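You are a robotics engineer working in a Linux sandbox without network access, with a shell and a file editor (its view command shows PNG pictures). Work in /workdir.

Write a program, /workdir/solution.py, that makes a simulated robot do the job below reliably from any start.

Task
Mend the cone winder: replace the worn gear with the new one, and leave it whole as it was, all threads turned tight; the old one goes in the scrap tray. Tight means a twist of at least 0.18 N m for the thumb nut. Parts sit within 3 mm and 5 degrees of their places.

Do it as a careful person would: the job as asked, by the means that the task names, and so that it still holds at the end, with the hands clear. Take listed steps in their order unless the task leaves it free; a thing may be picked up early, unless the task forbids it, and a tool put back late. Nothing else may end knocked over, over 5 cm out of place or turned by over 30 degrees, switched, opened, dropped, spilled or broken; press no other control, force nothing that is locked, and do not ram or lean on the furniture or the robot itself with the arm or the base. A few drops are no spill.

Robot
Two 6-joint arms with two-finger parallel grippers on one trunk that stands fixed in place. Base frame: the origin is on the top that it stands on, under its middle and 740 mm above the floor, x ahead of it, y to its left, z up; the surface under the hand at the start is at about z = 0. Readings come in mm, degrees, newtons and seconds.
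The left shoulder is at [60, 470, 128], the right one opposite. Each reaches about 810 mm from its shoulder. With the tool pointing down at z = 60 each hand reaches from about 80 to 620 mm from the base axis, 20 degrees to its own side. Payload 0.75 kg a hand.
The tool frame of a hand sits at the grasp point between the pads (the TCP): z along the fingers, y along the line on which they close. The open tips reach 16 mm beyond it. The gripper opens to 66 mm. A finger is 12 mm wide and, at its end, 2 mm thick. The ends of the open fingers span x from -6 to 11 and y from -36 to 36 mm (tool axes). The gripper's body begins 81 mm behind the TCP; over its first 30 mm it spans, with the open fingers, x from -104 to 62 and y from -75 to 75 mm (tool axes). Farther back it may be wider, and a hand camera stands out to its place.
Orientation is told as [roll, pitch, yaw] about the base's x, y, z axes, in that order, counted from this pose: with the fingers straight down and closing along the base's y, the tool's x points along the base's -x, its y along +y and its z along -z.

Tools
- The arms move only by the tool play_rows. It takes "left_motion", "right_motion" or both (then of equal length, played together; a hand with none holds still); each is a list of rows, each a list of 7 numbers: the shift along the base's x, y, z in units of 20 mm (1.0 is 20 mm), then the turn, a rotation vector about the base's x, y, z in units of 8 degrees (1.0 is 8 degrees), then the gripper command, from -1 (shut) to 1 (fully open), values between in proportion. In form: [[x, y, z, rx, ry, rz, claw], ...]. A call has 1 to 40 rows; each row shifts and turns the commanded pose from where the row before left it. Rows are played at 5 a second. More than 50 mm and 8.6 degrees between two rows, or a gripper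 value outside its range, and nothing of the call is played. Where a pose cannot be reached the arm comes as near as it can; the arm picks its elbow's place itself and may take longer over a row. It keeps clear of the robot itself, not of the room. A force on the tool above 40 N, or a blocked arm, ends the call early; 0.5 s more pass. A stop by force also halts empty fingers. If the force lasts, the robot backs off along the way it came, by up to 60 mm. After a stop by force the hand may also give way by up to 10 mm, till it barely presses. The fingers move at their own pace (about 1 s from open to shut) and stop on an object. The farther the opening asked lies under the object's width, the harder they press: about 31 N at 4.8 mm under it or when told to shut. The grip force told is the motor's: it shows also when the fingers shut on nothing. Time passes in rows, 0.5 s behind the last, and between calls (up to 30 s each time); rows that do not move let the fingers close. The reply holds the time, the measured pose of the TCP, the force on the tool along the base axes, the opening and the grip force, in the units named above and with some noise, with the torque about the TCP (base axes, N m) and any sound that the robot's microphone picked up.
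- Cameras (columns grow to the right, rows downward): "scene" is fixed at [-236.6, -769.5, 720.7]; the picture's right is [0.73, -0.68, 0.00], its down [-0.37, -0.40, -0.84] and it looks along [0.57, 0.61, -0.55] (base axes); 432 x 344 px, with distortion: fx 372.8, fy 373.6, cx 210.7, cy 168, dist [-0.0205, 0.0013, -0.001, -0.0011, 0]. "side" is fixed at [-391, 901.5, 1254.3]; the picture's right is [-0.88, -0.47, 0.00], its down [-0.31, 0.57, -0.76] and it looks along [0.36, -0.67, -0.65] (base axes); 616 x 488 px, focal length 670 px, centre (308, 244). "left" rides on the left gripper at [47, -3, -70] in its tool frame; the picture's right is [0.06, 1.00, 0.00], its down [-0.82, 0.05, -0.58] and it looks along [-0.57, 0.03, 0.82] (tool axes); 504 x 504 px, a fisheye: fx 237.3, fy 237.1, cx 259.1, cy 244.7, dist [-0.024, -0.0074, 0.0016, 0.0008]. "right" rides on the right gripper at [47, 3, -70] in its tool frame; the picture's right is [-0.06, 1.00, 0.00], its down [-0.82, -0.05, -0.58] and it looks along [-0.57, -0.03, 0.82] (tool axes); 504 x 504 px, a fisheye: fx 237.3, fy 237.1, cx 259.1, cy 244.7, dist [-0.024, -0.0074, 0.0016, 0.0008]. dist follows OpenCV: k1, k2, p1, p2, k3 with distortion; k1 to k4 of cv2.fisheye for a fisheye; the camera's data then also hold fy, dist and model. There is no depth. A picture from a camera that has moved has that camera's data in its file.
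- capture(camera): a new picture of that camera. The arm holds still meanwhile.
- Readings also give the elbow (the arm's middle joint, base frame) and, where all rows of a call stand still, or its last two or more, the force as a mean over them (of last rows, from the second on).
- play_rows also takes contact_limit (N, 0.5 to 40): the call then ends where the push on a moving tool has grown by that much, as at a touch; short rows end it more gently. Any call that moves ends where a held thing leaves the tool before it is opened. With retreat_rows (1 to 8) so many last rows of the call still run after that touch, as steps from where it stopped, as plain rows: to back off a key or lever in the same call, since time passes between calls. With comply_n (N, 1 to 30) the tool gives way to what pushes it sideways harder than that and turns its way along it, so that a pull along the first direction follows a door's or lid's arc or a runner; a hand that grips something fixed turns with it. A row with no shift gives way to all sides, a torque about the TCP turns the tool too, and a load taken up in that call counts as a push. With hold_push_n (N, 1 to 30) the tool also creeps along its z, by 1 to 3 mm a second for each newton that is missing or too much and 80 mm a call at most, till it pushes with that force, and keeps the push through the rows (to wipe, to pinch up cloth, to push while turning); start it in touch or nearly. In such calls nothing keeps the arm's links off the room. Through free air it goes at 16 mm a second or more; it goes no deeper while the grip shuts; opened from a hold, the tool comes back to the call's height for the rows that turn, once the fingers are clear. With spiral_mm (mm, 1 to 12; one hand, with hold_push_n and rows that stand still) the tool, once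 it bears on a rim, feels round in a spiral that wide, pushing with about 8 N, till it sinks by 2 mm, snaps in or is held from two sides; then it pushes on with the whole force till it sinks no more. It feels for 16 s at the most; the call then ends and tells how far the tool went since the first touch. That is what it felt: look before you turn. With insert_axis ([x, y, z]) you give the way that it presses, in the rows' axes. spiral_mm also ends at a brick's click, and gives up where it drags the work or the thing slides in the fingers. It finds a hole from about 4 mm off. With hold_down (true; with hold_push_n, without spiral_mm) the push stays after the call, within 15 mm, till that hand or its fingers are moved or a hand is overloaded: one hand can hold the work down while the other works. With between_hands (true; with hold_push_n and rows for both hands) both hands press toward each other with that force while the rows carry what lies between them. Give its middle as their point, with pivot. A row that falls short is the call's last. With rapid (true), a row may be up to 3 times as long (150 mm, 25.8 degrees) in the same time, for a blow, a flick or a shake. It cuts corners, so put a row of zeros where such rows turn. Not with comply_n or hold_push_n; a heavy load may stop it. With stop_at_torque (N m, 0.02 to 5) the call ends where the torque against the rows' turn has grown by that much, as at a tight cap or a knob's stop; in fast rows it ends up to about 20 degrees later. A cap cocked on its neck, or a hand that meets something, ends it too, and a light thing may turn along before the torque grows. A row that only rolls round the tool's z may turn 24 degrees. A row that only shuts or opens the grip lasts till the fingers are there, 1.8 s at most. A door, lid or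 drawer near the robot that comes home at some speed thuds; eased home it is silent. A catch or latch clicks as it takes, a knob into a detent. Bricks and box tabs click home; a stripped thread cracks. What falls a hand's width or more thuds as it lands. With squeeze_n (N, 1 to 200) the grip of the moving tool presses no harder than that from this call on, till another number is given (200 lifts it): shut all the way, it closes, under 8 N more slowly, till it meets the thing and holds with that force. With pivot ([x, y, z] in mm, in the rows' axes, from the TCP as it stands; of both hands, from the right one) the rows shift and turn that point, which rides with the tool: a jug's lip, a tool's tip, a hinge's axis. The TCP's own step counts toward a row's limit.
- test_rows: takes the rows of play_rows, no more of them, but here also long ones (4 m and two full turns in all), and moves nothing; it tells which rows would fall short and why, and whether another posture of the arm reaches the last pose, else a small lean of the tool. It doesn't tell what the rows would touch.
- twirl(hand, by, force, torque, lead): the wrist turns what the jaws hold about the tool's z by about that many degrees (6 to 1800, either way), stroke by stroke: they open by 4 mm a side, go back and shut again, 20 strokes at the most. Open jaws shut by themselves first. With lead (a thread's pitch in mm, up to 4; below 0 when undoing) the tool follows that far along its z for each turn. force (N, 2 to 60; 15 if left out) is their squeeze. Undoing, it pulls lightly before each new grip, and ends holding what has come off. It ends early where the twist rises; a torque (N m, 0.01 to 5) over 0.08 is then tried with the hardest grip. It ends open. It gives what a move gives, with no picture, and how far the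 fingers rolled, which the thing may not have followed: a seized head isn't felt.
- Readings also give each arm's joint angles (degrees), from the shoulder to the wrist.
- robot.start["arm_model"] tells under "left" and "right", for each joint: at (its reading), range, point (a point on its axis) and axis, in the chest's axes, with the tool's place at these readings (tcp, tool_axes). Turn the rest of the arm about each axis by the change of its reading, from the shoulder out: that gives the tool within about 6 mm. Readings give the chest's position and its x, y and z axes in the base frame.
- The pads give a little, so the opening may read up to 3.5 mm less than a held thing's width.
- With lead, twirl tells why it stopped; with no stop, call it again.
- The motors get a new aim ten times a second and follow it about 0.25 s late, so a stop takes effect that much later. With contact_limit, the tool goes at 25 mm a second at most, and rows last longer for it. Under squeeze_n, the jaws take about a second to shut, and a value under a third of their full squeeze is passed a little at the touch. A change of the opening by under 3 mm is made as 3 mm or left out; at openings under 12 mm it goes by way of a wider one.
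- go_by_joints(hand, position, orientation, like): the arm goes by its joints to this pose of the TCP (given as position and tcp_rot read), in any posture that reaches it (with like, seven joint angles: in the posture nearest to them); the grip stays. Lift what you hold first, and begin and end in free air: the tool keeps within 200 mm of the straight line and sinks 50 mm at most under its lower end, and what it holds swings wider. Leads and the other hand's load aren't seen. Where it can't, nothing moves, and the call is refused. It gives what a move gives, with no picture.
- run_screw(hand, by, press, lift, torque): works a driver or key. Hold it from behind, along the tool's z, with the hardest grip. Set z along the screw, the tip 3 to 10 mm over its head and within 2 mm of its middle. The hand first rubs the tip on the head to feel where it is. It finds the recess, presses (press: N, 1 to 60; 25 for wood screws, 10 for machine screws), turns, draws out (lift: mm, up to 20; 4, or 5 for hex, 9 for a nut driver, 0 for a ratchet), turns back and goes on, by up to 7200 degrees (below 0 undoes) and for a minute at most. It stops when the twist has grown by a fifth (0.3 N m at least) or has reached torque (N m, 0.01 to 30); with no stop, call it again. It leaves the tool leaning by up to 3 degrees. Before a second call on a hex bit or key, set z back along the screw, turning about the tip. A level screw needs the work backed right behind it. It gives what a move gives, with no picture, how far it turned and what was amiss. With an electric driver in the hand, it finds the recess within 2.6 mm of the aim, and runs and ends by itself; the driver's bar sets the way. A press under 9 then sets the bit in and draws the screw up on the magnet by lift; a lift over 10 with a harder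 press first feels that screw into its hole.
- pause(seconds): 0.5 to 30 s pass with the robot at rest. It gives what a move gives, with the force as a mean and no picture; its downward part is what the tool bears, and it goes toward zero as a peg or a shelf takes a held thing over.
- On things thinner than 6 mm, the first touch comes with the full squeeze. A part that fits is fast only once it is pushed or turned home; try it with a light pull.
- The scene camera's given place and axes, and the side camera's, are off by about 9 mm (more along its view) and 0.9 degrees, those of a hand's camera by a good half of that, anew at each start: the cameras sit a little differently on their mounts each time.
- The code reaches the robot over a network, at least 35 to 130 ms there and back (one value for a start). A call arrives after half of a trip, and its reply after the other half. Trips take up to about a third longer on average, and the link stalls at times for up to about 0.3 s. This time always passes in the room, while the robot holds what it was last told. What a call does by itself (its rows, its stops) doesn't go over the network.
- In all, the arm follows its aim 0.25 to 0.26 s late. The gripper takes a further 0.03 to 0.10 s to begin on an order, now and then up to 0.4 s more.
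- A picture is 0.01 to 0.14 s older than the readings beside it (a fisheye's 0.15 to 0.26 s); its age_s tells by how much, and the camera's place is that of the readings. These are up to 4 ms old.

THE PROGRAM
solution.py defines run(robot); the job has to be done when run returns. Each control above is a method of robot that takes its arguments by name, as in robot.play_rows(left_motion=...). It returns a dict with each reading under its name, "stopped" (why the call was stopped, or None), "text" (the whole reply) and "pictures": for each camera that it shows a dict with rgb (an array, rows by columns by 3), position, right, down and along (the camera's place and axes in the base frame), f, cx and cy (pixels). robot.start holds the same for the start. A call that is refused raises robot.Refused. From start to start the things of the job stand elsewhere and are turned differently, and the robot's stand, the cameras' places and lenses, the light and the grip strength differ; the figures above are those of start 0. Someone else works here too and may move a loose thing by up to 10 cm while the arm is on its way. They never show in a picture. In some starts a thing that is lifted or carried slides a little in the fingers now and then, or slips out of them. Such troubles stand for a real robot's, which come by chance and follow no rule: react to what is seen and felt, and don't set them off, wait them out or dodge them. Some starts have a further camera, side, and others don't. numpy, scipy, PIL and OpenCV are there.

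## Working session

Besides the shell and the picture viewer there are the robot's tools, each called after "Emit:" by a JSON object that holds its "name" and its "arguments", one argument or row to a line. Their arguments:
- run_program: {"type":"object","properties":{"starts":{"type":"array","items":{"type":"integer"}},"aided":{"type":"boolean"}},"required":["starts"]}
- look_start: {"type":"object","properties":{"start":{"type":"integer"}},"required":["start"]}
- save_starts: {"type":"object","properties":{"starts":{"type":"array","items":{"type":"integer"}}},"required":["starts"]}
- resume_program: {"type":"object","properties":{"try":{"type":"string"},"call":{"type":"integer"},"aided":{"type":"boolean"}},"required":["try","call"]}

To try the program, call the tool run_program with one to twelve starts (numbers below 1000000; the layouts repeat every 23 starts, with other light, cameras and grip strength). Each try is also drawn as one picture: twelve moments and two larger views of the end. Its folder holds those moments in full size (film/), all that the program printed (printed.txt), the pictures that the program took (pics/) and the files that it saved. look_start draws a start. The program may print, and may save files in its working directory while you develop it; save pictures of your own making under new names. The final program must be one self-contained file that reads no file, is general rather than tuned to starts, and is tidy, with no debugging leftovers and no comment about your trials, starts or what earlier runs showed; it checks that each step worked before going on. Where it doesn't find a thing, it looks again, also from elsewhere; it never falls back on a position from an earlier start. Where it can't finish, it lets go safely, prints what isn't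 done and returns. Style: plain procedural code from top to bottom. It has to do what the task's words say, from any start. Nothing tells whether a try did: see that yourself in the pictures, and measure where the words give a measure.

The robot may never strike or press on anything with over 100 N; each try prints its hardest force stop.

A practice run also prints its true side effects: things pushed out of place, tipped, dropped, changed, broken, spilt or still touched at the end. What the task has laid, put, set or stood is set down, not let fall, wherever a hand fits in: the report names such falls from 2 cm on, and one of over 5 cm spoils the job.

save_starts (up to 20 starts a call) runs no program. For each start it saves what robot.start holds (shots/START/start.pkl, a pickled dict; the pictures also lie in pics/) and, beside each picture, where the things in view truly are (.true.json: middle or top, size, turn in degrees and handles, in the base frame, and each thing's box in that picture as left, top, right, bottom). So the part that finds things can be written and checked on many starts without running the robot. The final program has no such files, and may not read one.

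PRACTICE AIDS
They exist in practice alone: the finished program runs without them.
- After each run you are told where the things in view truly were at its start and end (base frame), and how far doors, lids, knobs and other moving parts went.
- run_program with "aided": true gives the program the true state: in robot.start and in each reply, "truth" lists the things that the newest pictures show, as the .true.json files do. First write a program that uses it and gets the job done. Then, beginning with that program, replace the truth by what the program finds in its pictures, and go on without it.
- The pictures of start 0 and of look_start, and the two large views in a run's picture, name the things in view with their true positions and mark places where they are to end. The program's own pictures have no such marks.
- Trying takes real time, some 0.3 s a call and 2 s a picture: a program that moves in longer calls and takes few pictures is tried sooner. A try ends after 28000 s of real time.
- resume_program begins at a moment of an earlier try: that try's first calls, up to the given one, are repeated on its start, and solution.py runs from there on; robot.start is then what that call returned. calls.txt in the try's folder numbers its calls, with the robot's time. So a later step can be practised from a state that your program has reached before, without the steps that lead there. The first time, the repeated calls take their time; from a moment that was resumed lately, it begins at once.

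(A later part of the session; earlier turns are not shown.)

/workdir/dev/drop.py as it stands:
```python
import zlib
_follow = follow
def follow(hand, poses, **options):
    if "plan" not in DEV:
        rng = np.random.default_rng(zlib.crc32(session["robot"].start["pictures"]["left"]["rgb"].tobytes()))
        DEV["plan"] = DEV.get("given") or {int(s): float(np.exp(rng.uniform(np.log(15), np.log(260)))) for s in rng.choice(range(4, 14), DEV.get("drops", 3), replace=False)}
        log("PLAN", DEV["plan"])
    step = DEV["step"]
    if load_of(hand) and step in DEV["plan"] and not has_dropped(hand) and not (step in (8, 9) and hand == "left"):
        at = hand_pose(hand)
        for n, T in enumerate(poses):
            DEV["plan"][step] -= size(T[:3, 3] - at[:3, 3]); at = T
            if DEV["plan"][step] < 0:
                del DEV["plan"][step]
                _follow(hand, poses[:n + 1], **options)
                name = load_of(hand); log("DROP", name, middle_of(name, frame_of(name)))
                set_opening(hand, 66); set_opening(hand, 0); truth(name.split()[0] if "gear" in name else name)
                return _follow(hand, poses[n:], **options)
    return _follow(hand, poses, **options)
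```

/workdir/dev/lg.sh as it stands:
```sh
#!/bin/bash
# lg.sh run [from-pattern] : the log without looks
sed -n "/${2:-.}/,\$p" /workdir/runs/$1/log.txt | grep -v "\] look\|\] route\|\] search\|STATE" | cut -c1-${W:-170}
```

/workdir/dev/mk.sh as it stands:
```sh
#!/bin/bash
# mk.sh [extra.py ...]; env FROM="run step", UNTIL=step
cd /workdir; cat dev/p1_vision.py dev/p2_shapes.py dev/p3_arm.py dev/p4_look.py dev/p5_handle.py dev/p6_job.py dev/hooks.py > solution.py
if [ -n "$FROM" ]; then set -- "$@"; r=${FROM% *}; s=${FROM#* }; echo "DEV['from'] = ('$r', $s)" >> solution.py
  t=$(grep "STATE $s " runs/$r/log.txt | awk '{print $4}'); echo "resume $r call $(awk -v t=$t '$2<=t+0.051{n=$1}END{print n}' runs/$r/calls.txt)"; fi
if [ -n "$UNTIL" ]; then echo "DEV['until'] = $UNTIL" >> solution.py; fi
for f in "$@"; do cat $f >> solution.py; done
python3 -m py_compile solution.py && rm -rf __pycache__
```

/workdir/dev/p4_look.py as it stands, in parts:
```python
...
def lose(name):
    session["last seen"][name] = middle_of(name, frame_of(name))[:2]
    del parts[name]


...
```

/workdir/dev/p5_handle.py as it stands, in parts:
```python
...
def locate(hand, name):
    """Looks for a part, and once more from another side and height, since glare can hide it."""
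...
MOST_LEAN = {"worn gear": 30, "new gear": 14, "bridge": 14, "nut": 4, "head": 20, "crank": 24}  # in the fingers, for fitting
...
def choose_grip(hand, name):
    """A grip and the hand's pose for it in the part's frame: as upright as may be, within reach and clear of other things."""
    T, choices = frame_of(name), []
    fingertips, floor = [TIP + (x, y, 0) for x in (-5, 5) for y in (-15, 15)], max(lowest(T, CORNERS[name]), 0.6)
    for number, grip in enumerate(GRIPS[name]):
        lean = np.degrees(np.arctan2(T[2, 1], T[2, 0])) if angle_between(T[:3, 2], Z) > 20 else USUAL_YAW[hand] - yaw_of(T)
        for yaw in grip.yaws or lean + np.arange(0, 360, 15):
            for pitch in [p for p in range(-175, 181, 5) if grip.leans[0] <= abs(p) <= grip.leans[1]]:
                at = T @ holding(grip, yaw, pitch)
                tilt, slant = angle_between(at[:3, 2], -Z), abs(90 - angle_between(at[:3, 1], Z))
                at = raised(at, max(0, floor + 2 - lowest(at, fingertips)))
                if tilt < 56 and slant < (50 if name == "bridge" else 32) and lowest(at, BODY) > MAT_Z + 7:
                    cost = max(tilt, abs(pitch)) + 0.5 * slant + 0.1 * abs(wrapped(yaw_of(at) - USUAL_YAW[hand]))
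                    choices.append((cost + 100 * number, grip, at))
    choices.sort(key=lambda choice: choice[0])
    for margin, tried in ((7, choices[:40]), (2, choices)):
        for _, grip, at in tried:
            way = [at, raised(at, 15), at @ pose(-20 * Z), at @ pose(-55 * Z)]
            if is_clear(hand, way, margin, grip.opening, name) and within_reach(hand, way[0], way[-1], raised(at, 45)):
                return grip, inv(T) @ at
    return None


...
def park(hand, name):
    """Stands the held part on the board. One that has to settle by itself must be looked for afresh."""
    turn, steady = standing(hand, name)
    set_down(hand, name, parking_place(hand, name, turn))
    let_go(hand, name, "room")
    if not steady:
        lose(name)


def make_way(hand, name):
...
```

```bash
cd /workdir; W=200 dev/lg.sh 068_start639 "STEP 5" | grep -v twisted | head -150
```

```text
[235] STEP 5 pull_off crank 90 10
[296] confirm crank 128 0.93 [105.46 254.54  22.45] [56.36 -9.86  3.16] [-1.1  -0.63 -0.21 -0.05 -1.33 -0.37]
[298] confirm crank 125 0.91 [106.11 254.04  22.19] [56.37 -9.64  3.62] [ 0.66 -0.5  -0.26  0.13 -0.5   0.23]
[320] nudged crank 62 0.69 68 0.72 [-0.15 -0.19 -0.06 -0.25  0.31  0.61]
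[320] confirm crank 62 0.69 [105.55 253.68  23.14] [56.44 -9.23  3.57] [-0.56 -0.36  0.95 -0.87  0.19  0.36]
[322] nudged crank 61 0.81 60 0.81 [-0.95  0.1  -0.22 -1.01  0.18  0.51]
[322] confirm crank 61 0.81 [105.28 254.08  23.18] [56.41 -9.25  3.91] [-0.27  0.4   0.04 -1.15 -0.15 -0.1 ]
[325] trim 1 [0.97 0.17 0.2 ] [-0.18 -0.1  -1.13 -0.18]
[326] shut crank left [154.67 278.49  34.89] [ -43.13   44.15 -168.41] F [-2.3, 1.2, 0.0] M [0.03, 0.0, 0.03] w 15.2 32.4 None []
[339] grip crank 36 0.84 [ 1.21 -0.04  0.4   0.01 -0.15  0.14] 55
[344] down crank left [ -1.41 227.44  52.93] [-77.73   5.16 156.77] F [3.5, 1.5, 8.3] M [-0.09, -0.13, 0.1] w 15.2 33.3 None []
[347] STEP 6 take_nut_off left
[358] nut at 93 0.9 [ 0.14 -0.24  0.89  0.23  0.    0.  ] -0.0
[369] trim 5 [1.14 0.26 0.38] [ 0.63 -0.35  1.36  1.98]
[370] shut nut left [-2.93  3.37 85.55] [  0.72  -0.42 132.02] F [-0.1, -1.4, 1.4] M [0.0, 0.15, 0.03] w 25.4 33.0 None []
[386] nut at 98 0.98 [ 0.13 -0.09  1.32  0.12  0.    0.  ] 2.0
[388] trim 1 [0.36 0.08 0.17] [-0.12  0.2  -0.37  0.97]
[389] shut nut left [-2.23  2.18 88.7 ] [  0.09  -0.01 133.02] F [0.7, -1.9, 0.2] M [-0.06, 0.11, 0.01] w 25.2 33.0 None []
[405] nut at 99 0.96 [ 0.12 -0.25  2.4   0.26  0.    0.  ] 2.5
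[410] trim 2 [0.1  0.08 0.14] [ 0.19 -0.04 -0.1   1.25]
[411] shut nut left [-2.51  2.79 89.5 ] [  0.15   0.1  132.72] F [-0.4, 0.7, 0.6] M [-0.19, -0.04, -0.03] w 25.2 33.1 None []
[427] nut at 97 0.98 [ 0.25 -0.23  3.71  0.31  0.    0.  ] 3.5
[429] trim 1 [0.68 0.12 0.22] [0.09 0.21 0.69 0.55]
[430] shut nut left [-2.31  2.79 90.21] [  0.11   0.01 133.42] F [-1.0, 2.8, -0.5] M [-0.12, 0.02, 0.0] w 25.4 32.8 None []
[446] nut at 98 0.97 [ 0.15 -0.41  4.67  0.39  0.    0.  ] 4.9
[450] trim 2 [0.7 0.1 0.4] [-0.06  0.55 -0.76  1.04]
[452] shut nut left [-2.32  2.4  92.42] [ -0.1    0.13 132.92] F [0.3, -1.0, -0.2] M [0.03, 0.16, -0.02] w 25.2 33.2 None []
[465] pull left [-0.81  3.19 92.84] [ -0.48  -0.38 101.41] F [2.3, -6.0, -5.9] M [0.13, 0.04, 0.0] w 25.2 32.7 None []
[471] nut at 102 0.99 [ 0.15 -0.26  5.88  0.34  0.    0.  ] 5.8
[476] trim 2 [1.61 0.58 0.29] [ 0.82 -0.17  1.74  0.85]
[477] shut nut left [-1.93  2.01 91.17] [  0.07  -0.1  133.11] F [1.5, -1.5, 0.9] M [0.04, -0.1, 0.01] w 25.4 33.1 None []
[483] pull left [-1.54 -2.39 91.66] [  -0.74   -1.36 -117.78] F [2.3, -6.4, -8.7] M [-0.21, -0.15, -0.03] w 25.4 32.2 None []
[489] pull left [ 2.56 -0.41 91.8 ] [-0.9  -1.19 -9.4 ] F [3.8, -10.4, -6.4] M [0.22, 0.06, 0.0] w 25.4 32.5 None []
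[496] pull left [-0.82  3.01 92.1 ] [-0.4  -0.03 99.52] F [3.8, -8.2, -6.4] M [0.2, 0.11, -0.03] w 25.2 33.1 None []
[502] nut at 101 0.99 [ 0.19 -0.27  6.96  0.29  0.    0.  ] 7.0
[507] trim 2 [1.13 0.01 0.32] [-0.17  0.46 -1.23  0.7 ]
[508] shut nut left [-1.45  1.66 95.47] [ -0.61   0.43 133.34] F [-0.6, 4.2, -2.8] M [-0.05, -0.14, -0.02] w 25.6 32.9 None []
[514] pull left [-1.06 -1.83 95.53] [  -0.81   -1.76 -117.35] F [2.9, -6.7, -7.8] M [0.04, 0.01, -0.02] w 25.6 33.0 None []
[521] pull left [  1.82  -0.89 108.14] [-1.97 -1.6  -8.75] F [2.0, -4.2, -1.6] M [0.14, 0.0, -0.01] w 25.4 32.7 None []
[528] grip nut 98 0.95 [ 0.01  0.01  0.06  0.01  0.18 -0.  ] 0
[532] down nut left [ 71.55 208.92  33.11] [ 0.38  0.63 -9.78] F [-0.5, -0.4, 8.1] M [0.11, 0.06, -0.01] w 25.4 32.8 None []
[535] STEP 7 take_bridge_off left
[555] trim 4 [0.47 0.08 0.56] [ 0.34 -0.48 -0.53  0.43]
[556] shut bridge left [-0.41 25.87 76.05] [-0.02 -0.1  89.57] F [-0.2, 0.4, -0.1] M [-0.04, 0.01, 0.0] w 29.4 32.7 None []
[561] grip bridge 242 0.91 [-0.48  0.09  0.17  0.   -0.14 -0.03] 0
[565] grip bridge 254 0.95 [-0.01 -0.01 -0.    0.03 -0.01  0.01] 0
[568] down bridge left [129.43 126.61  30.45] [ 0.12  0.21 89.45] F [-2.2, 4.9, 4.9] M [0.09, 0.05, 0.04] w 29.4 33.5 None []
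[569] STEP 8 scrap_worn_gear right
[582] trim 1 [0.38 0.13 0.49] [0.09 0.58 0.39 0.05]
[583] shut worn gear right [ 0.17 -2.91 59.05] [ -0.05  -0.21 -80.07] F [-1.7, -2.7, 0.8] M [0.08, -0.1, 0.01] w 20.8 32.9 None []
[590] grip worn gear 141 0.67 [-0.45 -0.06 -0.35  0.05 -0.17 -5.43] 0
[597] confirm tray 108 0.99 [  15.02 -349.87   12.5 ] [-0.5  -0.49 57.3 ] [ 0.03 -0.1  -0.31  0.45 -0.49  0.12]
[600] grip worn gear 136 0.62 [ 0.06  0.04 -0.14 -0.02 -0.09  0.01] 0
[600] nudged tray 82 0.75 81 0.74 [ 0.    0.01  0.    0.    0.   -0.01]
[600] confirm tray 82 0.75 [  15.35 -349.05   12.35] [-0.5  -0.51 57.3 ] [ 0.33  0.82 -0.15  0.02  0.    0.03]
[606] down worn gear right [  15.56 -351.56   42.16] [  1.2    0.1  -80.14] F [-0.2, 0.3, 5.2] M [-0.19, 0.19, 0.01] w 20.8 33.2 None []
[609] nudged worn gear 153 0.57 149 0.56 [-0.    0.02  0.03  0.02  0.02  0.  ]
[609] confirm worn gear 153 0.57 [  15.69 -348.47   15.15] [ 0.08 -0.01 57.3 ] [ 0.34 -0.19 -0.3  -0.78  0.62 -0.28]
[609] STEP 9 fit_loose new gear
[613] confirm new gear 315 1.0 [ -21.92 -236.28   11.7 ] [ 0.02 -0.3  57.3 ] [ 0.18 -0.09  0.54  0.46 -0.1   0.11]
[617] confirm new gear 240 0.85 [ -21.84 -236.27   11.01] [ 0.03  0.18 57.3 ] [ 0.08  0.01 -0.69 -0.48  0.   -0.02]
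[619] confirm new gear 216 0.88 [ -21.87 -236.11   11.21] [ 0.06  0.12 57.3 ] [-0.02  0.16  0.2   0.07  0.04 -0.01]
[623] trim 1 [0.03 0.59 0.26] [ 0.34 -0.58 -0.04 -0.13]
[624] shut new gear right [ -21.55 -239.01   38.26] [ -0.05  -0.1  -79.86] F [0.1, 0.4, -0.1] M [0.01, -0.03, 0.01] w 20.8 33.2 None []
[626] grip new gear 196 0.91 [-0.2  -0.01 -0.27 -0.02  0.   -0.05] 0
[630] grip new gear 196 0.92 [ 0.03  0.06  1.72 -0.06 -0.08 -0.58] 0
[634] trim 1 [0.99 0.39 0.15] [ 0.03 -0.88 -7.98  0.04]
[634] grip new gear 194 0.92 [-0.03 -0.02  0.11 -0.04  0.06 -0.03] 0
[645] trim 7 [0.55 0.22 0.25] [-0.55 -0.49 -3.71  0.54]
[645] over new gear [ 0.55  0.49 49.71  0.47  0.    0.  ]
[647] sunk new gear [ 0.06  0.24 42.23  0.34  0.    0.  ] [-0.5 -0.8  1.8]
[653] in 0.4 right [ 0.2  -2.8  60.98] [ -0.13   0.02 -79.97] F [-0.3, -2.7, 9.0] M [-0.03, 0.11, 0.0] w 20.6 33.2 None []
[657] seated new gear 183 0.89 [ 0.07 -0.42  0.63  0.13  0.    0.  ]
[657] STEP 10 fit_loose bridge
[659] grip bridge 267 1.0 [ 0.02  0.04  0.02  0.02 -0.06  0.15] 0
[668] grip bridge 224 0.85 [ 0.02 -0.01  0.02  0.01  0.01  0.02] 0
[673] trim 2 [0.25 0.12 0.91] [ 0.15 -0.27 -9.15  0.53]
[673] grip bridge 229 0.87 [-0.02  0.01 -0.01  0.03  0.05 -0.01] 0
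[680] trim 4 [0.28 0.21 0.36] [ 0.35  0.01 -3.29  0.23]
[680] over bridge [-0.35 -0.01 24.29 -0.25 -0.1  -0.23]
[681] sunk bridge [ 0.    0.31 16.1   0.49  0.13 -0.73] [-0.7  2.4 -1.1]
[684] in -0.2 left [-0.07 26.18 76.  ] [ 0.16  0.19 89.67] F [-0.9, 1.1, 14.6] M [0.16, 0.18, -0.01] w 29.4 32.6 None []
[687] seated bridge 138 0.81 [-0.23 -0.04  0.41 -0.   -0.07 -0.2 ]
[687] STEP 11 put_nut_on left
[692] confirm nut 92 0.94 [ 68.99 208.94  11.62] [ 0.15  0.33 57.3 ] [-0.04 -0.51  0.09 -0.48 -0.1  -0.  ]
[696] confirm nut 92 0.87 [ 68.88 209.03  12.19] [ 0.22 -0.2  57.3 ] [-0.11  0.09  0.57  0.54  0.06  0.02]
[698] confirm nut 102 0.96 [ 68.96 209.25  11.97] [ 0.14 -0.7  57.3 ] [ 0.08  0.22 -0.22  0.49 -0.08  0.01]
[702] trim 1 [1.14 0.27 0.32] [-0.26  0.67 -1.1   0.07]
[703] shut nut left [ 69.2  211.08  33.38] [ 4.56 -4.19 89.84] F [-0.2, -0.7, -0.6] M [-0.04, -0.04, 0.02] w 25.8 32.7 None []
[705] grip nut 98 0.93 [ 0.01  0.02  0.11 -0.01 -0.06  0.  ] 5
[719] grip nut 97 0.92 [ 0.07 -0.04 -0.05 -0.01  0.    0.  ] 5
[722] down nut left [ 71.03 210.79  33.31] [  -7.5    -0.38 -179.65] F [0.2, 1.4, 10.5] M [0.13, 0.14, -0.04] w 25.8 32.3 None []
[741] confirm nut 91 0.93 [ 73.81 211.53  12.24] [ 0.19  0.7  57.3 ] [ 0.05 -0.28 -0.28 -0.68  0.04  0.  ]
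[745] confirm nut 93 0.88 [ 73.8  211.51  12.57] [ 0.06 -0.21 57.3 ] [-0.01 -0.02  0.33  0.91 -0.13 -0.  ]
[747] confirm nut 103 0.97 [ 73.84 211.62  12.09] [ 0.06 -0.37 57.3 ] [ 0.04  0.11 -0.48  0.16 -0.    0.01]
[756] trim 4 [0.92 0.4  0.21] [ 0.3   0.36 -1.01  0.16]
[757] shut nut left [ 73.68 213.92  33.39] [ 4.37 -3.69 89.75] F [-0.2, 0.6, -0.1] M [0.09, 0.0, -0.01] w 25.8 33.1 None []
[758] grip nut 98 0.94 [-0.04  0.06 -0.01  0.    0.   -0.  ] 5
[774] grip nut 93 0.89 [ 0.03 -0.05 -0.01  0.    0.09  0.  ] 5
[776] down nut left [ 66.31 210.34  33.47] [  -7.79   -0.37 -179.74] F [-4.0, 4.4, 19.9] M [0.11, 0.1, 0.01] w 25.4 32.8 None []
[794] confirm nut 86 0.88 [ 68.44 209.86  12.34] [-0.02  0.2  57.3 ] [-0.21 -0.35  0.24 -0.35 -0.13 -0.  ]
[798] confirm nut 97 0.92 [ 68.39 209.68  12.7 ] [ 0.23 -0.51 57.3 ] [-0.04 -0.19  0.36  0.7   0.25 -0.01]
[800] confirm nut 102 0.96 [ 68.45 209.43  12.45] [-0.07 -0.55 57.3 ] [ 0.06 -0.24 -0.26  0.04 -0.3  -0.02]
[805] trim 1 [0.22 0.3  0.59] [ 0.68 -0.29  0.2  -0.19]
[806] shut nut left [ 67.76 212.32  32.55] [ 4.5  -4.5  90.11] F [-0.5, 0.3, -0.5] M [-0.04, -0.04, -0.03] w 25.4 32.8 None []
[808] grip nut 99 0.94 [-0.31  0.    0.29  0.01  0.2   0.  ] 5
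[822] grip nut 96 0.91 [-0.04 -0.03  0.04 -0.    0.05 -0.  ] 5
[825] down nut left [ 67.33 212.29  32.65] [  8.65  -0.23 179.66] F [-1.8, 2.6, 11.7] M [0.08, 0.18, -0.02] w 25.4 33.3 None []
[844] confirm nut 92 0.94 [ 69.75 213.81  12.7 ] [ 0.49 -0.19 57.3 ] [ 0.13 -0.04  0.38 -0.14  0.13 -0.  ]
[848] confirm nut 96 0.91 [ 69.2  213.91  12.48] [ 1.07 -0.99 57.28] [-0.54  0.1  -0.22  0.79  0.57 -0.02]
[850] confirm nut 102 0.96 [ 69.86 213.61  12.3 ] [ 0.54 -1.46 57.28] [ 0.65 -0.3  -0.19  0.47 -0.53  0.04]
[864] trim 7 [0.81 0.31 0.44] [ 0.47  0.07 -1.01  0.21]
[865] shut nut left [ 69.54 215.71  33.63] [ 5.44 -4.35 89.65] F [-0.3, 0.8, -0.2] M [-0.03, -0.05, 0.01] w 25.4 33.0 None []
[866] grip nut 96 0.93 [ 0.07 -0.04  0.12  0.01  0.13 -0.  ] 5
[881] grip nut 93 0.9 [-0.13 -0.08  0.15  0.    0.01 -0.  ] 5
[884] down nut left [ 68.15 210.9   33.58] [  7.24   0.09 179.72] F [0.3, 1.4, 16.1] M [-0.02, 0.11, 0.01] w 25.4 33.3 None []
[903] confirm nut 89 0.91 [ 70.51 210.26  11.74] [-0.16  0.4  57.3 ] [-0.15 -0.75 -0.33 -0.52  0.15  0.  ]
[907] confirm nut 100 0.94 [ 70.31 210.5   12.36] [ 0.09 -0.29 57.3 ] [-0.2   0.24  0.62  0.69  0.25  0.03]
[909] confirm nut 104 0.98 [ 70.72 210.3   12.37] [-0.7  -0.63 57.29] [ 0.42 -0.2   0.01  0.34 -0.8  -0.04]
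[918] trim 5 [0.12 0.13 0.69] [-0.8   0.54 -0.11 -1.63]
[920] shut nut left [ 70.92 212.23  32.78] [ 3.44 -5.51 91.61] F [-1.0, 1.0, 2.2] M [-0.03, 0.01, 0.0] w 25.2 33.3 None []
[921] grip nut 99 0.94 [-0.44 -0.09 -0.15 -0.   -0.06  0.  ] 5
[936] grip nut 95 0.9 [-0.03 -0.02  0.04 -0.01 -0.13  0.  ] 5
[939] down nut left [ 69.94 209.59  32.29] [  -7.49    0.85 -179.8 ] F [-1.5, 3.6, 16.1] M [0.03, 0.16, 0.01] w 25.2 33.2 None []
[957] confirm nut 89 0.91 [ 71.14 209.36  12.16] [-0.14  0.69 57.3 ] [-0.58 -0.21  0.18 -0.55 -0.06  0.  ]
[961] confirm nut 95 0.9 [ 70.71 209.2   12.36] [ 0.08  0.12 57.3 ] [-0.43 -0.16  0.2   0.57  0.22 -0.01]
[963] confirm nut 103 0.97 [ 70.99 209.05  12.49] [-0.11 -0.23 57.3 ] [ 0.28 -0.15  0.13  0.35 -0.19  0.02]
[967] trim 1 [0.56 0.18 0.17] [ 0.37 -0.12  0.56 -0.08]
[968] shut nut left [ 70.71 211.95  32.23] [ 4.26 -4.29 90.01] F [-0.4, -1.4, 0.4] M [0.01, -0.01, 0.04] w 25.2 32.7 None []
[969] grip nut 101 0.94 [-0.04 -0.07  0.14 -0.    0.14 -0.  ] 5
[984] grip nut 98 0.92 [-0.11 -0.07  0.17 -0.    0.05 -0.  ] 5
[987] down nut left [ 65.73 210.54  32.54] [  8.62  -0.19 179.76] F [-3.6, 2.6, 20.0] M [0.16, 0.15, -0.02] w 25.2 32.8 None []
[1012] Stopped, as the nut could not be stood up. Not done: put the nut back and turn it tight; put the head back; put the crank back; check the tray and take the hands away.
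```

```bash
cd /workdir/dev; grep -h "down nut\|down crank" ../runs/067_*/log.txt | cut -c1-90; python3 - <<'EOF'
s=open('p5_handle.py').read()
s=s.replace("choices.append((cost + 100 * number, grip, at))","choices.append((cost + 100 * (abs(pitch) >= MOST_LEAN[name]) + 200 * number, grip, at))")
s=s.replace('''    """Stands the held part on the board. One that has to settle by itself must be looked for afresh."""''','''    """Stands the held part on the board. One that has to settle by itself is looked for afresh."""''')
s=s.replace('''    if not steady:
        lose(name)
''','''    if not steady:
        lose(name)
        locate(hand, name)
''')
open('p5_handle.py','w').write(s)
EOF
grep -n "MOST_LEAN" p*.py
```

```text
[232] down crank left [ 12.28 208.06  32.55] [  62.07   -0.94 -168.44] F [-0.2, 2.0, 13.6]
[442] down nut left [ 85.2  205.29  30.88] [ -0.31   0.98 -90.08] F [1.3, -1.4, 0.8] M [0.
[1041] down crank left [-21.88 188.02  55.31] [-77.94  -0.53 161.75] F [-0.5, 1.0, 5.4] M 
[233] down crank left [  6.23 209.53  34.6 ] [  59.93    0.42 -169.68] F [-3.5, 1.3, 7.3] 
[449] down nut left [ 87.1  204.55  32.59] [  0.18  -0.14 -89.77] F [-0.8, -0.4, 13.5] M [
[254] down crank left [  5.26 208.17  34.43] [-61.87   1.01 169.01] F [-2.5, 2.6, 10.9] M 
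[481] down nut left [ 89.15 204.4   34.45] [  0.48  -0.18 -89.98] F [0.5, -0.9, 0.8] M [0.
[747] down nut left [ 67.22 194.68  30.38] [  -9.85    0.42 -179.68] F [-0.3, 1.2, 12.0] M
[805] down nut left [ 71.9  197.73  33.16] [  -7.93   -0.39 -179.76] F [-1.2, 2.7, 16.5] M
[242] down crank left [  8.82 209.54  34.92] [-60.94  -0.37 169.3 ] F [-2.1, 4.2, 11.9] M 
[444] down nut left [ 84.64 206.26  30.73] [ -0.35   0.52 -89.96] F [-2.7, 2.9, 15.8] M [0
[234] down crank left [  7.49 209.32  34.76] [  61.01   -0.09 -169.06] F [-2.3, 2.2, 8.5] 
[430] down nut left [ 83.58 207.68  30.43] [  0.33  -0.19 -90.  ] F [-6.8, 7.5, 9.8] M [0.
[242] down crank left [  7.1  210.43  34.48] [  60.8     0.13 -169.36] F [-1.7, 2.3, 12.8]
[451] down nut left [ 86.46 207.69  37.7 ] [  0.52   0.62 -90.01] F [-1.1, 2.6, 12.3] M [0
[243] down crank left [  6.65 210.27  34.1 ] [  61.29    0.22 -168.85] F [-3.7, 1.3, 6.1] 
[454] down nut left [ 85.22 207.1   30.71] [  0.38   0.07 -90.05] F [-2.5, 2.2, 12.5] M [0
[247] down crank left [  8.24 208.41  32.78] [  61.16   -1.14 -169.11] F [-2.6, 3.3, 10.7]
[455] down nut left [ 88.19 206.58  32.44] [ -0.03   0.16 -89.71] F [0.2, 1.7, 12.1] M [0.
[235] down crank left [  5.98 209.57  34.95] [  62.34    0.12 -168.72] F [-4.3, 2.1, 10.7]
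[444] down nut left [ 86.03 206.46  32.94] [  0.33   0.35 -90.14] F [-1.2, 2.3, 9.8] M [0.
[227] down crank left [  8.92 209.19  34.61] [  61.99   -0.19 -168.88] F [-0.8, 4.5, 13.0]
[438] down nut left [ 88.74 203.01  32.03] [ -0.23  -0.19 -90.17] F [1.2, -0.4, 1.0] M [0.
[238] down crank left [  7.36 210.73  35.54] [  61.04    0.18 -169.05] F [-2.0, 4.1, 8.9] 
[435] down nut left [ 87.38 206.19  31.98] [  0.45   0.23 -89.92] F [-0.6, 1.7, 7.9] M [0.
p5_handle.py:183:MOST_LEAN = {"worn gear": 30, "new gear": 14, "bridge": 14, "nut": 4, "head": 20, "crank": 24}  # in the fingers, for fitting
p5_handle.py:207:                    choices.append((cost + 100 * (abs(pitch) >= MOST_LEAN[name]) + 200 * number, grip, at))
p5_handle.py:284:    upright = angle_between(parts[name]["pose"][:3, 2], -Z) < MOST_LEAN[name]
```

```bash
cd /workdir; W=170 dev/lg.sh 067_start638 "STEP 11" | grep -v twisted | head -44; echo; W=170 dev/lg.sh 067_start636 "STEP 13" | head -60
```

```text
[654] STEP 11 put_nut_on left
[656] travel left [  1.  23. 110.] [ 92. 240. 130.] 90 at 130
[660] nudged nut 55 0.52 53 0.5 [0.01 0.   0.07 0.06 0.   0.17]
[660] confirm nut 55 0.52 [ 92.47 205.66  15.65] [ 0.18 -0.55 57.3 ] [ 0.28  0.63 -0.84  1.02  0.71  0.03]
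[664] travel left [ 95. 241. 130.] [ 89. 206.  85.] 165 at 130
[678] nudged nut 71 0.67 73 0.69 [-0.17  0.03 -0.23  0.02  0.2   0.13]
[678] confirm nut 71 0.67 [ 91.39 205.57   9.22] [ 1.03 -0.37 57.29] [-0.73  0.28 -0.99  0.09  0.64  0.02]
[681] nudged nut 82 0.77 83 0.78 [ 0.14 -0.05  0.2  -0.15 -0.02  0.03]
[681] confirm nut 82 0.77 [ 91.65 205.59   9.99] [ 1.39 -0.83 57.28] [0.26 0.02 0.78 0.45 0.36 0.  ]
[685] trim 1 [0.48 0.15 0.42] [-0.33  0.07  0.48 -0.01]
[686] shut nut left [ 89.16 206.25  29.62] [  2.56  -0.96 164.99] F [1.1, -0.7, 0.1] M [0.03, 0.03, -0.01] w 25.8 33.0 None []
[688] grip nut 84 0.81 [ 0.17 -0.12 -0.29 -0.03 -0.2   0.  ] 0
[688] travel left [ 91. 206.  39.] [ -0.   3. 117.] 95 at 117
[706] grip nut 79 0.8 [ 0.34 -0.04 -0.35 -0.01 -0.12  0.  ] 0
[713] trim 1 [0.79 0.48 0.51] [-0.5   0.07 -9.8   0.05]
[713] grip nut 86 0.89 [ 1.47  0.14 -1.34 -0.29  6.41 -0.02] 6
[713] Mishap: the nut has turned in the fingers
[721] grip nut 81 0.79 [ 0.22 -0.01 -0.24 -0.01 -0.12  0.  ] 6
[721] travel left [ -0.   3. 116.] [ 67. 195.  45.] 180 at 116
[744] grip nut 90 0.86 [ 0.08  0.04 -0.18  0.01 -0.21  0.  ] 6
[747] down nut left [ 67.22 194.68  30.38] [  -9.85    0.42 -179.68] F [-0.3, 1.2, 12.0] M [0.17, 0.02, -0.02] w 25.8 33.0 None []
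[752] travel left [ 72. 196.  67.] [ 70. 231. 130.] 90 at 130
[766] nudged nut 89 0.84 89 0.84 [ 0.04 -0.05  0.03  0.06  0.02 -0.02]
[766] confirm nut 89 0.84 [ 68.76 195.57  12.49] [ 0.82 -0.11 57.29] [-1.27 -0.02 -0.58  0.07  0.38 -0.02]
[768] travel left [ 74. 232. 132.] [ 70. 193.  88.] 90 at 132
[770] confirm nut 96 0.91 [ 68.95 195.72  12.24] [ 0.27 -0.87 57.29] [ 0.19  0.15 -0.25  0.76 -0.55 -0.  ]
[773] confirm nut 104 0.98 [ 68.84 195.56  11.94] [ 0.31 -1.07 57.29] [-0.1  -0.16 -0.29  0.2   0.04 -0.  ]
[783] trim 4 [1.1  0.08 0.07] [-0.39  0.27 -1.22 -0.43]
[784] shut nut left [ 68.95 197.27  33.48] [ 5.23 -4.1  90.5 ] F [-0.5, 1.0, -0.2] M [-0.03, -0.02, 0.02] w 25.8 33.0 None []
[786] grip nut 100 0.96 [ 0.04 -0.04  0.01 -0.01  0.17  0.  ] 5
[786] travel left [ 70. 196.  46.] [ 68. 195.  49.] 180 at 69
[801] grip nut 98 0.94 [ 0.02 -0.02 -0.04 -0.01  0.04  0.  ] 5
[805] down nut left [ 71.9  197.73  33.16] [  -7.93   -0.39 -179.76] F [-1.2, 2.7, 16.5] M [0.14, 0.11, -0.04] w 25.8 33.4 None []
[810] travel left [ 82. 202.  69.] [ 76. 234. 130.] 90 at 130
[824] confirm nut 97 0.92 [ 75.76 198.95  12.55] [ 0.58 -0.28 57.3 ] [-0.32 -0.   -0.14  0.16  0.59  0.01]
[826] travel left [ 80. 236. 131.] [ 73. 200.  88.] 165 at 131
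[841] nudged nut 79 0.75 79 0.75 [-0.03  0.01 -0.03  0.14  0.03 -0.02]
[841] confirm nut 79 0.75 [ 75.44 198.89  11.73] [ 1.4  -0.05 57.28] [-0.31 -0.06 -0.81 -0.23  0.81  0.  ]
[843] confirm nut 94 0.89 [ 75.99 198.97  11.74] [ 1.5  -0.11 57.28] [ 0.54  0.09  0.    0.06  0.1  -0.01]
[851] trim 3 [0.24 0.04 0.01] [-0.04  0.09 -0.26 -0.11]
[853] shut nut left [ 73.27 199.83  32.12] [  3.19   0.55 165.08] F [0.9, -1.8, -0.4] M [0.03, 0.03, 0.0] w 25.2 33.5 None []
[854] grip nut 92 0.88 [-0.19  0.06  0.09  0.01  0.09 -0.  ] 1
[854] travel left [ 76. 200.  44.] [ -0.   3. 118.] 95 at 118
[873] grip nut 90 0.92 [ 0.59 -0.08  1.28 -0.01  0.21  0.  ] 1

[940] STEP 13 press_on crank
[940] travel right [ -2. -54. 161.] [  20. -230.  195.] -40 at 195
[948] travel left [ 21. 229. 197.] [ -0. 242. 130.] 90 at 197
[952] confirm crank 116 0.94 [ 25.4  206.95  16.99] [-27.97   1.56  49.99] [-2.57 -0.38  0.5   0.37  0.77 -2.91]
[953] travel left [  1. 241. 128.] [ -0. 209.  91.] 177 at 128
[967] confirm crank 121 0.98 [ 25.36 206.71  17.09] [-27.1    1.3   50.47] [-0.04 -0.25  0.1   0.26  0.99  0.07]
[969] confirm crank 117 0.92 [ 25.2  206.82  17.14] [-26.97   1.31  50.54] [-0.16  0.11  0.05 -0.06  0.15  0.08]
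[973] trim 1 [0.05 0.28 0.71] [-0.55  0.56 -0.2  -0.3 ]
[974] shut crank left [ 14.14 206.84  37.84] [-20.1    1.   176.83] F [-0.3, -0.3, 0.2] M [-0.13, -0.03, -0.02] w 25.0 33.1 None []
[976] grip crank 111 0.85 [-0.1  -0.02 -0.09  0.08  0.18  1.43] 15
[976] travel left [ 14. 207.  49.] [ -1.  73. 127.] 91 at 127
[979] Mishap: the left arm was stopped on its way (stopped in row 6 (left hand): the held thing left the tool; the commanded pose is now the measured one)
[985] travel left [ 16. 204. 159.] [ 20. 230. 195.] 45 at 195
[998] travel left [ 22. 229. 192.] [ -2. 242. 130.] 90 at 192
[1005] travel left [ -1. 241. 129.] [ 25. 221. 130.] 90 at 130
[1007] confirm crank 116 0.85 [ 50.52 204.98  23.6 ] [-20.73 -53.41   0.76] [-0.   -0.19 -0.82 -2.08  0.58 -0.46]
[1009] travel left [ 26. 221. 129.] [ -6. 188.  85.] 69 at 129
[1011] confirm crank 108 0.94 [ 51.25 205.32  22.88] [-21.09 -53.26   1.23] [ 0.72  0.34 -0.73 -0.57 -0.17 -0.38]
[1014] confirm crank 86 0.91 [ 51.43 205.28  23.15] [-21.17 -53.24   0.7 ] [ 0.18 -0.03  0.28  0.56 -0.05 -0.08]
[1018] trim 1 [0.87 0.55 0.25] [ 0.23  0.73 -0.86  0.25]
[1019] shut crank left [  1.   184.41  31.33] [-7.26 -3.84 68.02] F [0.2, -0.7, 0.9] M [0.01, 0.03, 0.04] w 16.2 33.1 None []
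[1021] grip crank 54 0.87 [ 0.06  0.02 -0.7  -0.01 -0.35 -0.03] 91
[1021] travel left [  1. 184.  42.] [-23. 189.  72.] -180 at 122
[1036] grip crank 51 0.82 [ 0.42 -0.52  0.04  0.    0.01  0.65] 90
[1041] down crank left [-21.88 188.02  55.31] [-77.94  -0.53 161.75] F [-0.5, 1.0, 5.4] M [0.17, 0.13, 0.02] w 16.2 33.1 None []
[1046] travel left [-49. 188.  76.] [-19. 244. 130.] 90 at 130
[1063] travel left [-18. 244. 131.] [-30. 207.  92.] 146 at 131
[1078] nudged crank 68 0.75 67 0.74 [-0.02  0.01 -0.    0.    0.    0.01]
[1078] confirm crank 68 0.75 [-45.14 213.15  16.61] [ 23.28 -12.82  50.76] [-0.13  0.14  0.08  0.02  0.01 -0.04]
[1081] nudged crank 70 0.8 70 0.8 [ 0.01  0.01 -0.   -0.   -0.   -0.01]
[1081] confirm crank 70 0.8 [-44.71 213.04  16.69] [ 23.22 -12.95  50.76] [ 0.43 -0.11  0.08  0.02  0.   -0.3 ]
[1093] trim 6 [0.24 0.29 0.58] [-0.68  0.2   0.45 -0.61]
[1094] shut crank left [-39.79 211.1   38.38] [ 17.21  -1.89 145.5 ] F [0.3, -2.3, 0.9] M [0.03, 0.03, -0.02] w 25.0 33.0 None []
[1095] grip crank 89 0.87 [-0.21  0.19 -0.62  0.01  0.6  -1.58] 14
[1095] travel left [-40. 212.  49.] [ -1.  68. 125.] -91 at 125
[1104] grip crank 85 0.85 [ 0.22 -0.11  0.14  0.04  0.4   0.08] 14
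[1109] trim 1 [0.27 0.16 0.51] [-0.27  0.08 -8.84 -0.22]
[1109] grip crank 72 0.83 [ 0.   -0.03  0.02  0.07 -0.01 -0.05] 14
[1112] trim 1 [0.09 0.17 0.19] [ 0.11  0.13 -2.93 -0.23]
[1112] over crank [-0.11 -0.13 17.93 -0.15  0.14  0.23]
[1114] sunk crank [-0.41  0.69 10.14  0.76  0.52  0.25] [-0.4 -0.3  1.1]
[1115] press 6 0.7 left [-0.58 68.49 91.01] [ 10.87  10.94 -90.61] F [1.2, -4.0, 12.3] M [0.15, 0.08, 0.03] w 25.0 33.1 None []
[1116] press 12 0.5 left [-0.38 68.28 90.85] [ 10.69  10.64 -91.01] F [1.2, -3.8, 15.0] M [0.19, 0.04, 0.02] w 25.0 32.6 None []
[1117] press 18 -0.1 left [-0.48 68.48 90.23] [ 10.77  10.88 -90.99] F [-2.3, 3.4, 17.3] M [0.0, -0.08, -0.08] w 25.0 33.2 None ['heard: snap']
[1118] press 24 -0.1 left [-0.48 68.48 90.22] [ 10.84  10.97 -90.89] F [-1.5, 4.3, 15.0] M [-0.05, -0.11, -0.09] w 25.0 33.0 None []
[1122] seated crank 83 0.97 [0.12 0.11 0.28 0.22 0.37 0.02]
[1122] STEP 14 finish right
[1122] travel left [  1.  59. 135.] [ 20. 230. 195.] 45 at 195
[1133] travel right [  22. -231.  194.] [  21. -384.  130.] -80 at 194
[1136] confirm tray 151 0.96 [  15.2  -349.58   11.38] [ 0.05 -0.12 57.3 ] [-0.21 -0.46  0.26 -0.01  0.01 -0.21]
[1138] travel right [  24. -382.  126.] [  21. -385.  130.] -80 at 130
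[1139] nudged worn gear 216 0.68 214 0.68 [ 0.   -0.    0.01  0.   -0.01 -0.  ]
[1139] confirm worn gear 216 0.68 [  14.85 -350.1    15.1 ] [ 0.02 -0.23 57.3 ] [-0.18  0.05  0.56  0.48  0.04 -0.02]
[1139] travel right [  24. -384.  126.] [  20. -230.  195.] -40 at 195
[1144] The cone winder is mended, and the worn gear is in the scrap tray.
```

```bash
cd /workdir; dev/mk.sh dev/drop.py
```

```text
(no output)
```

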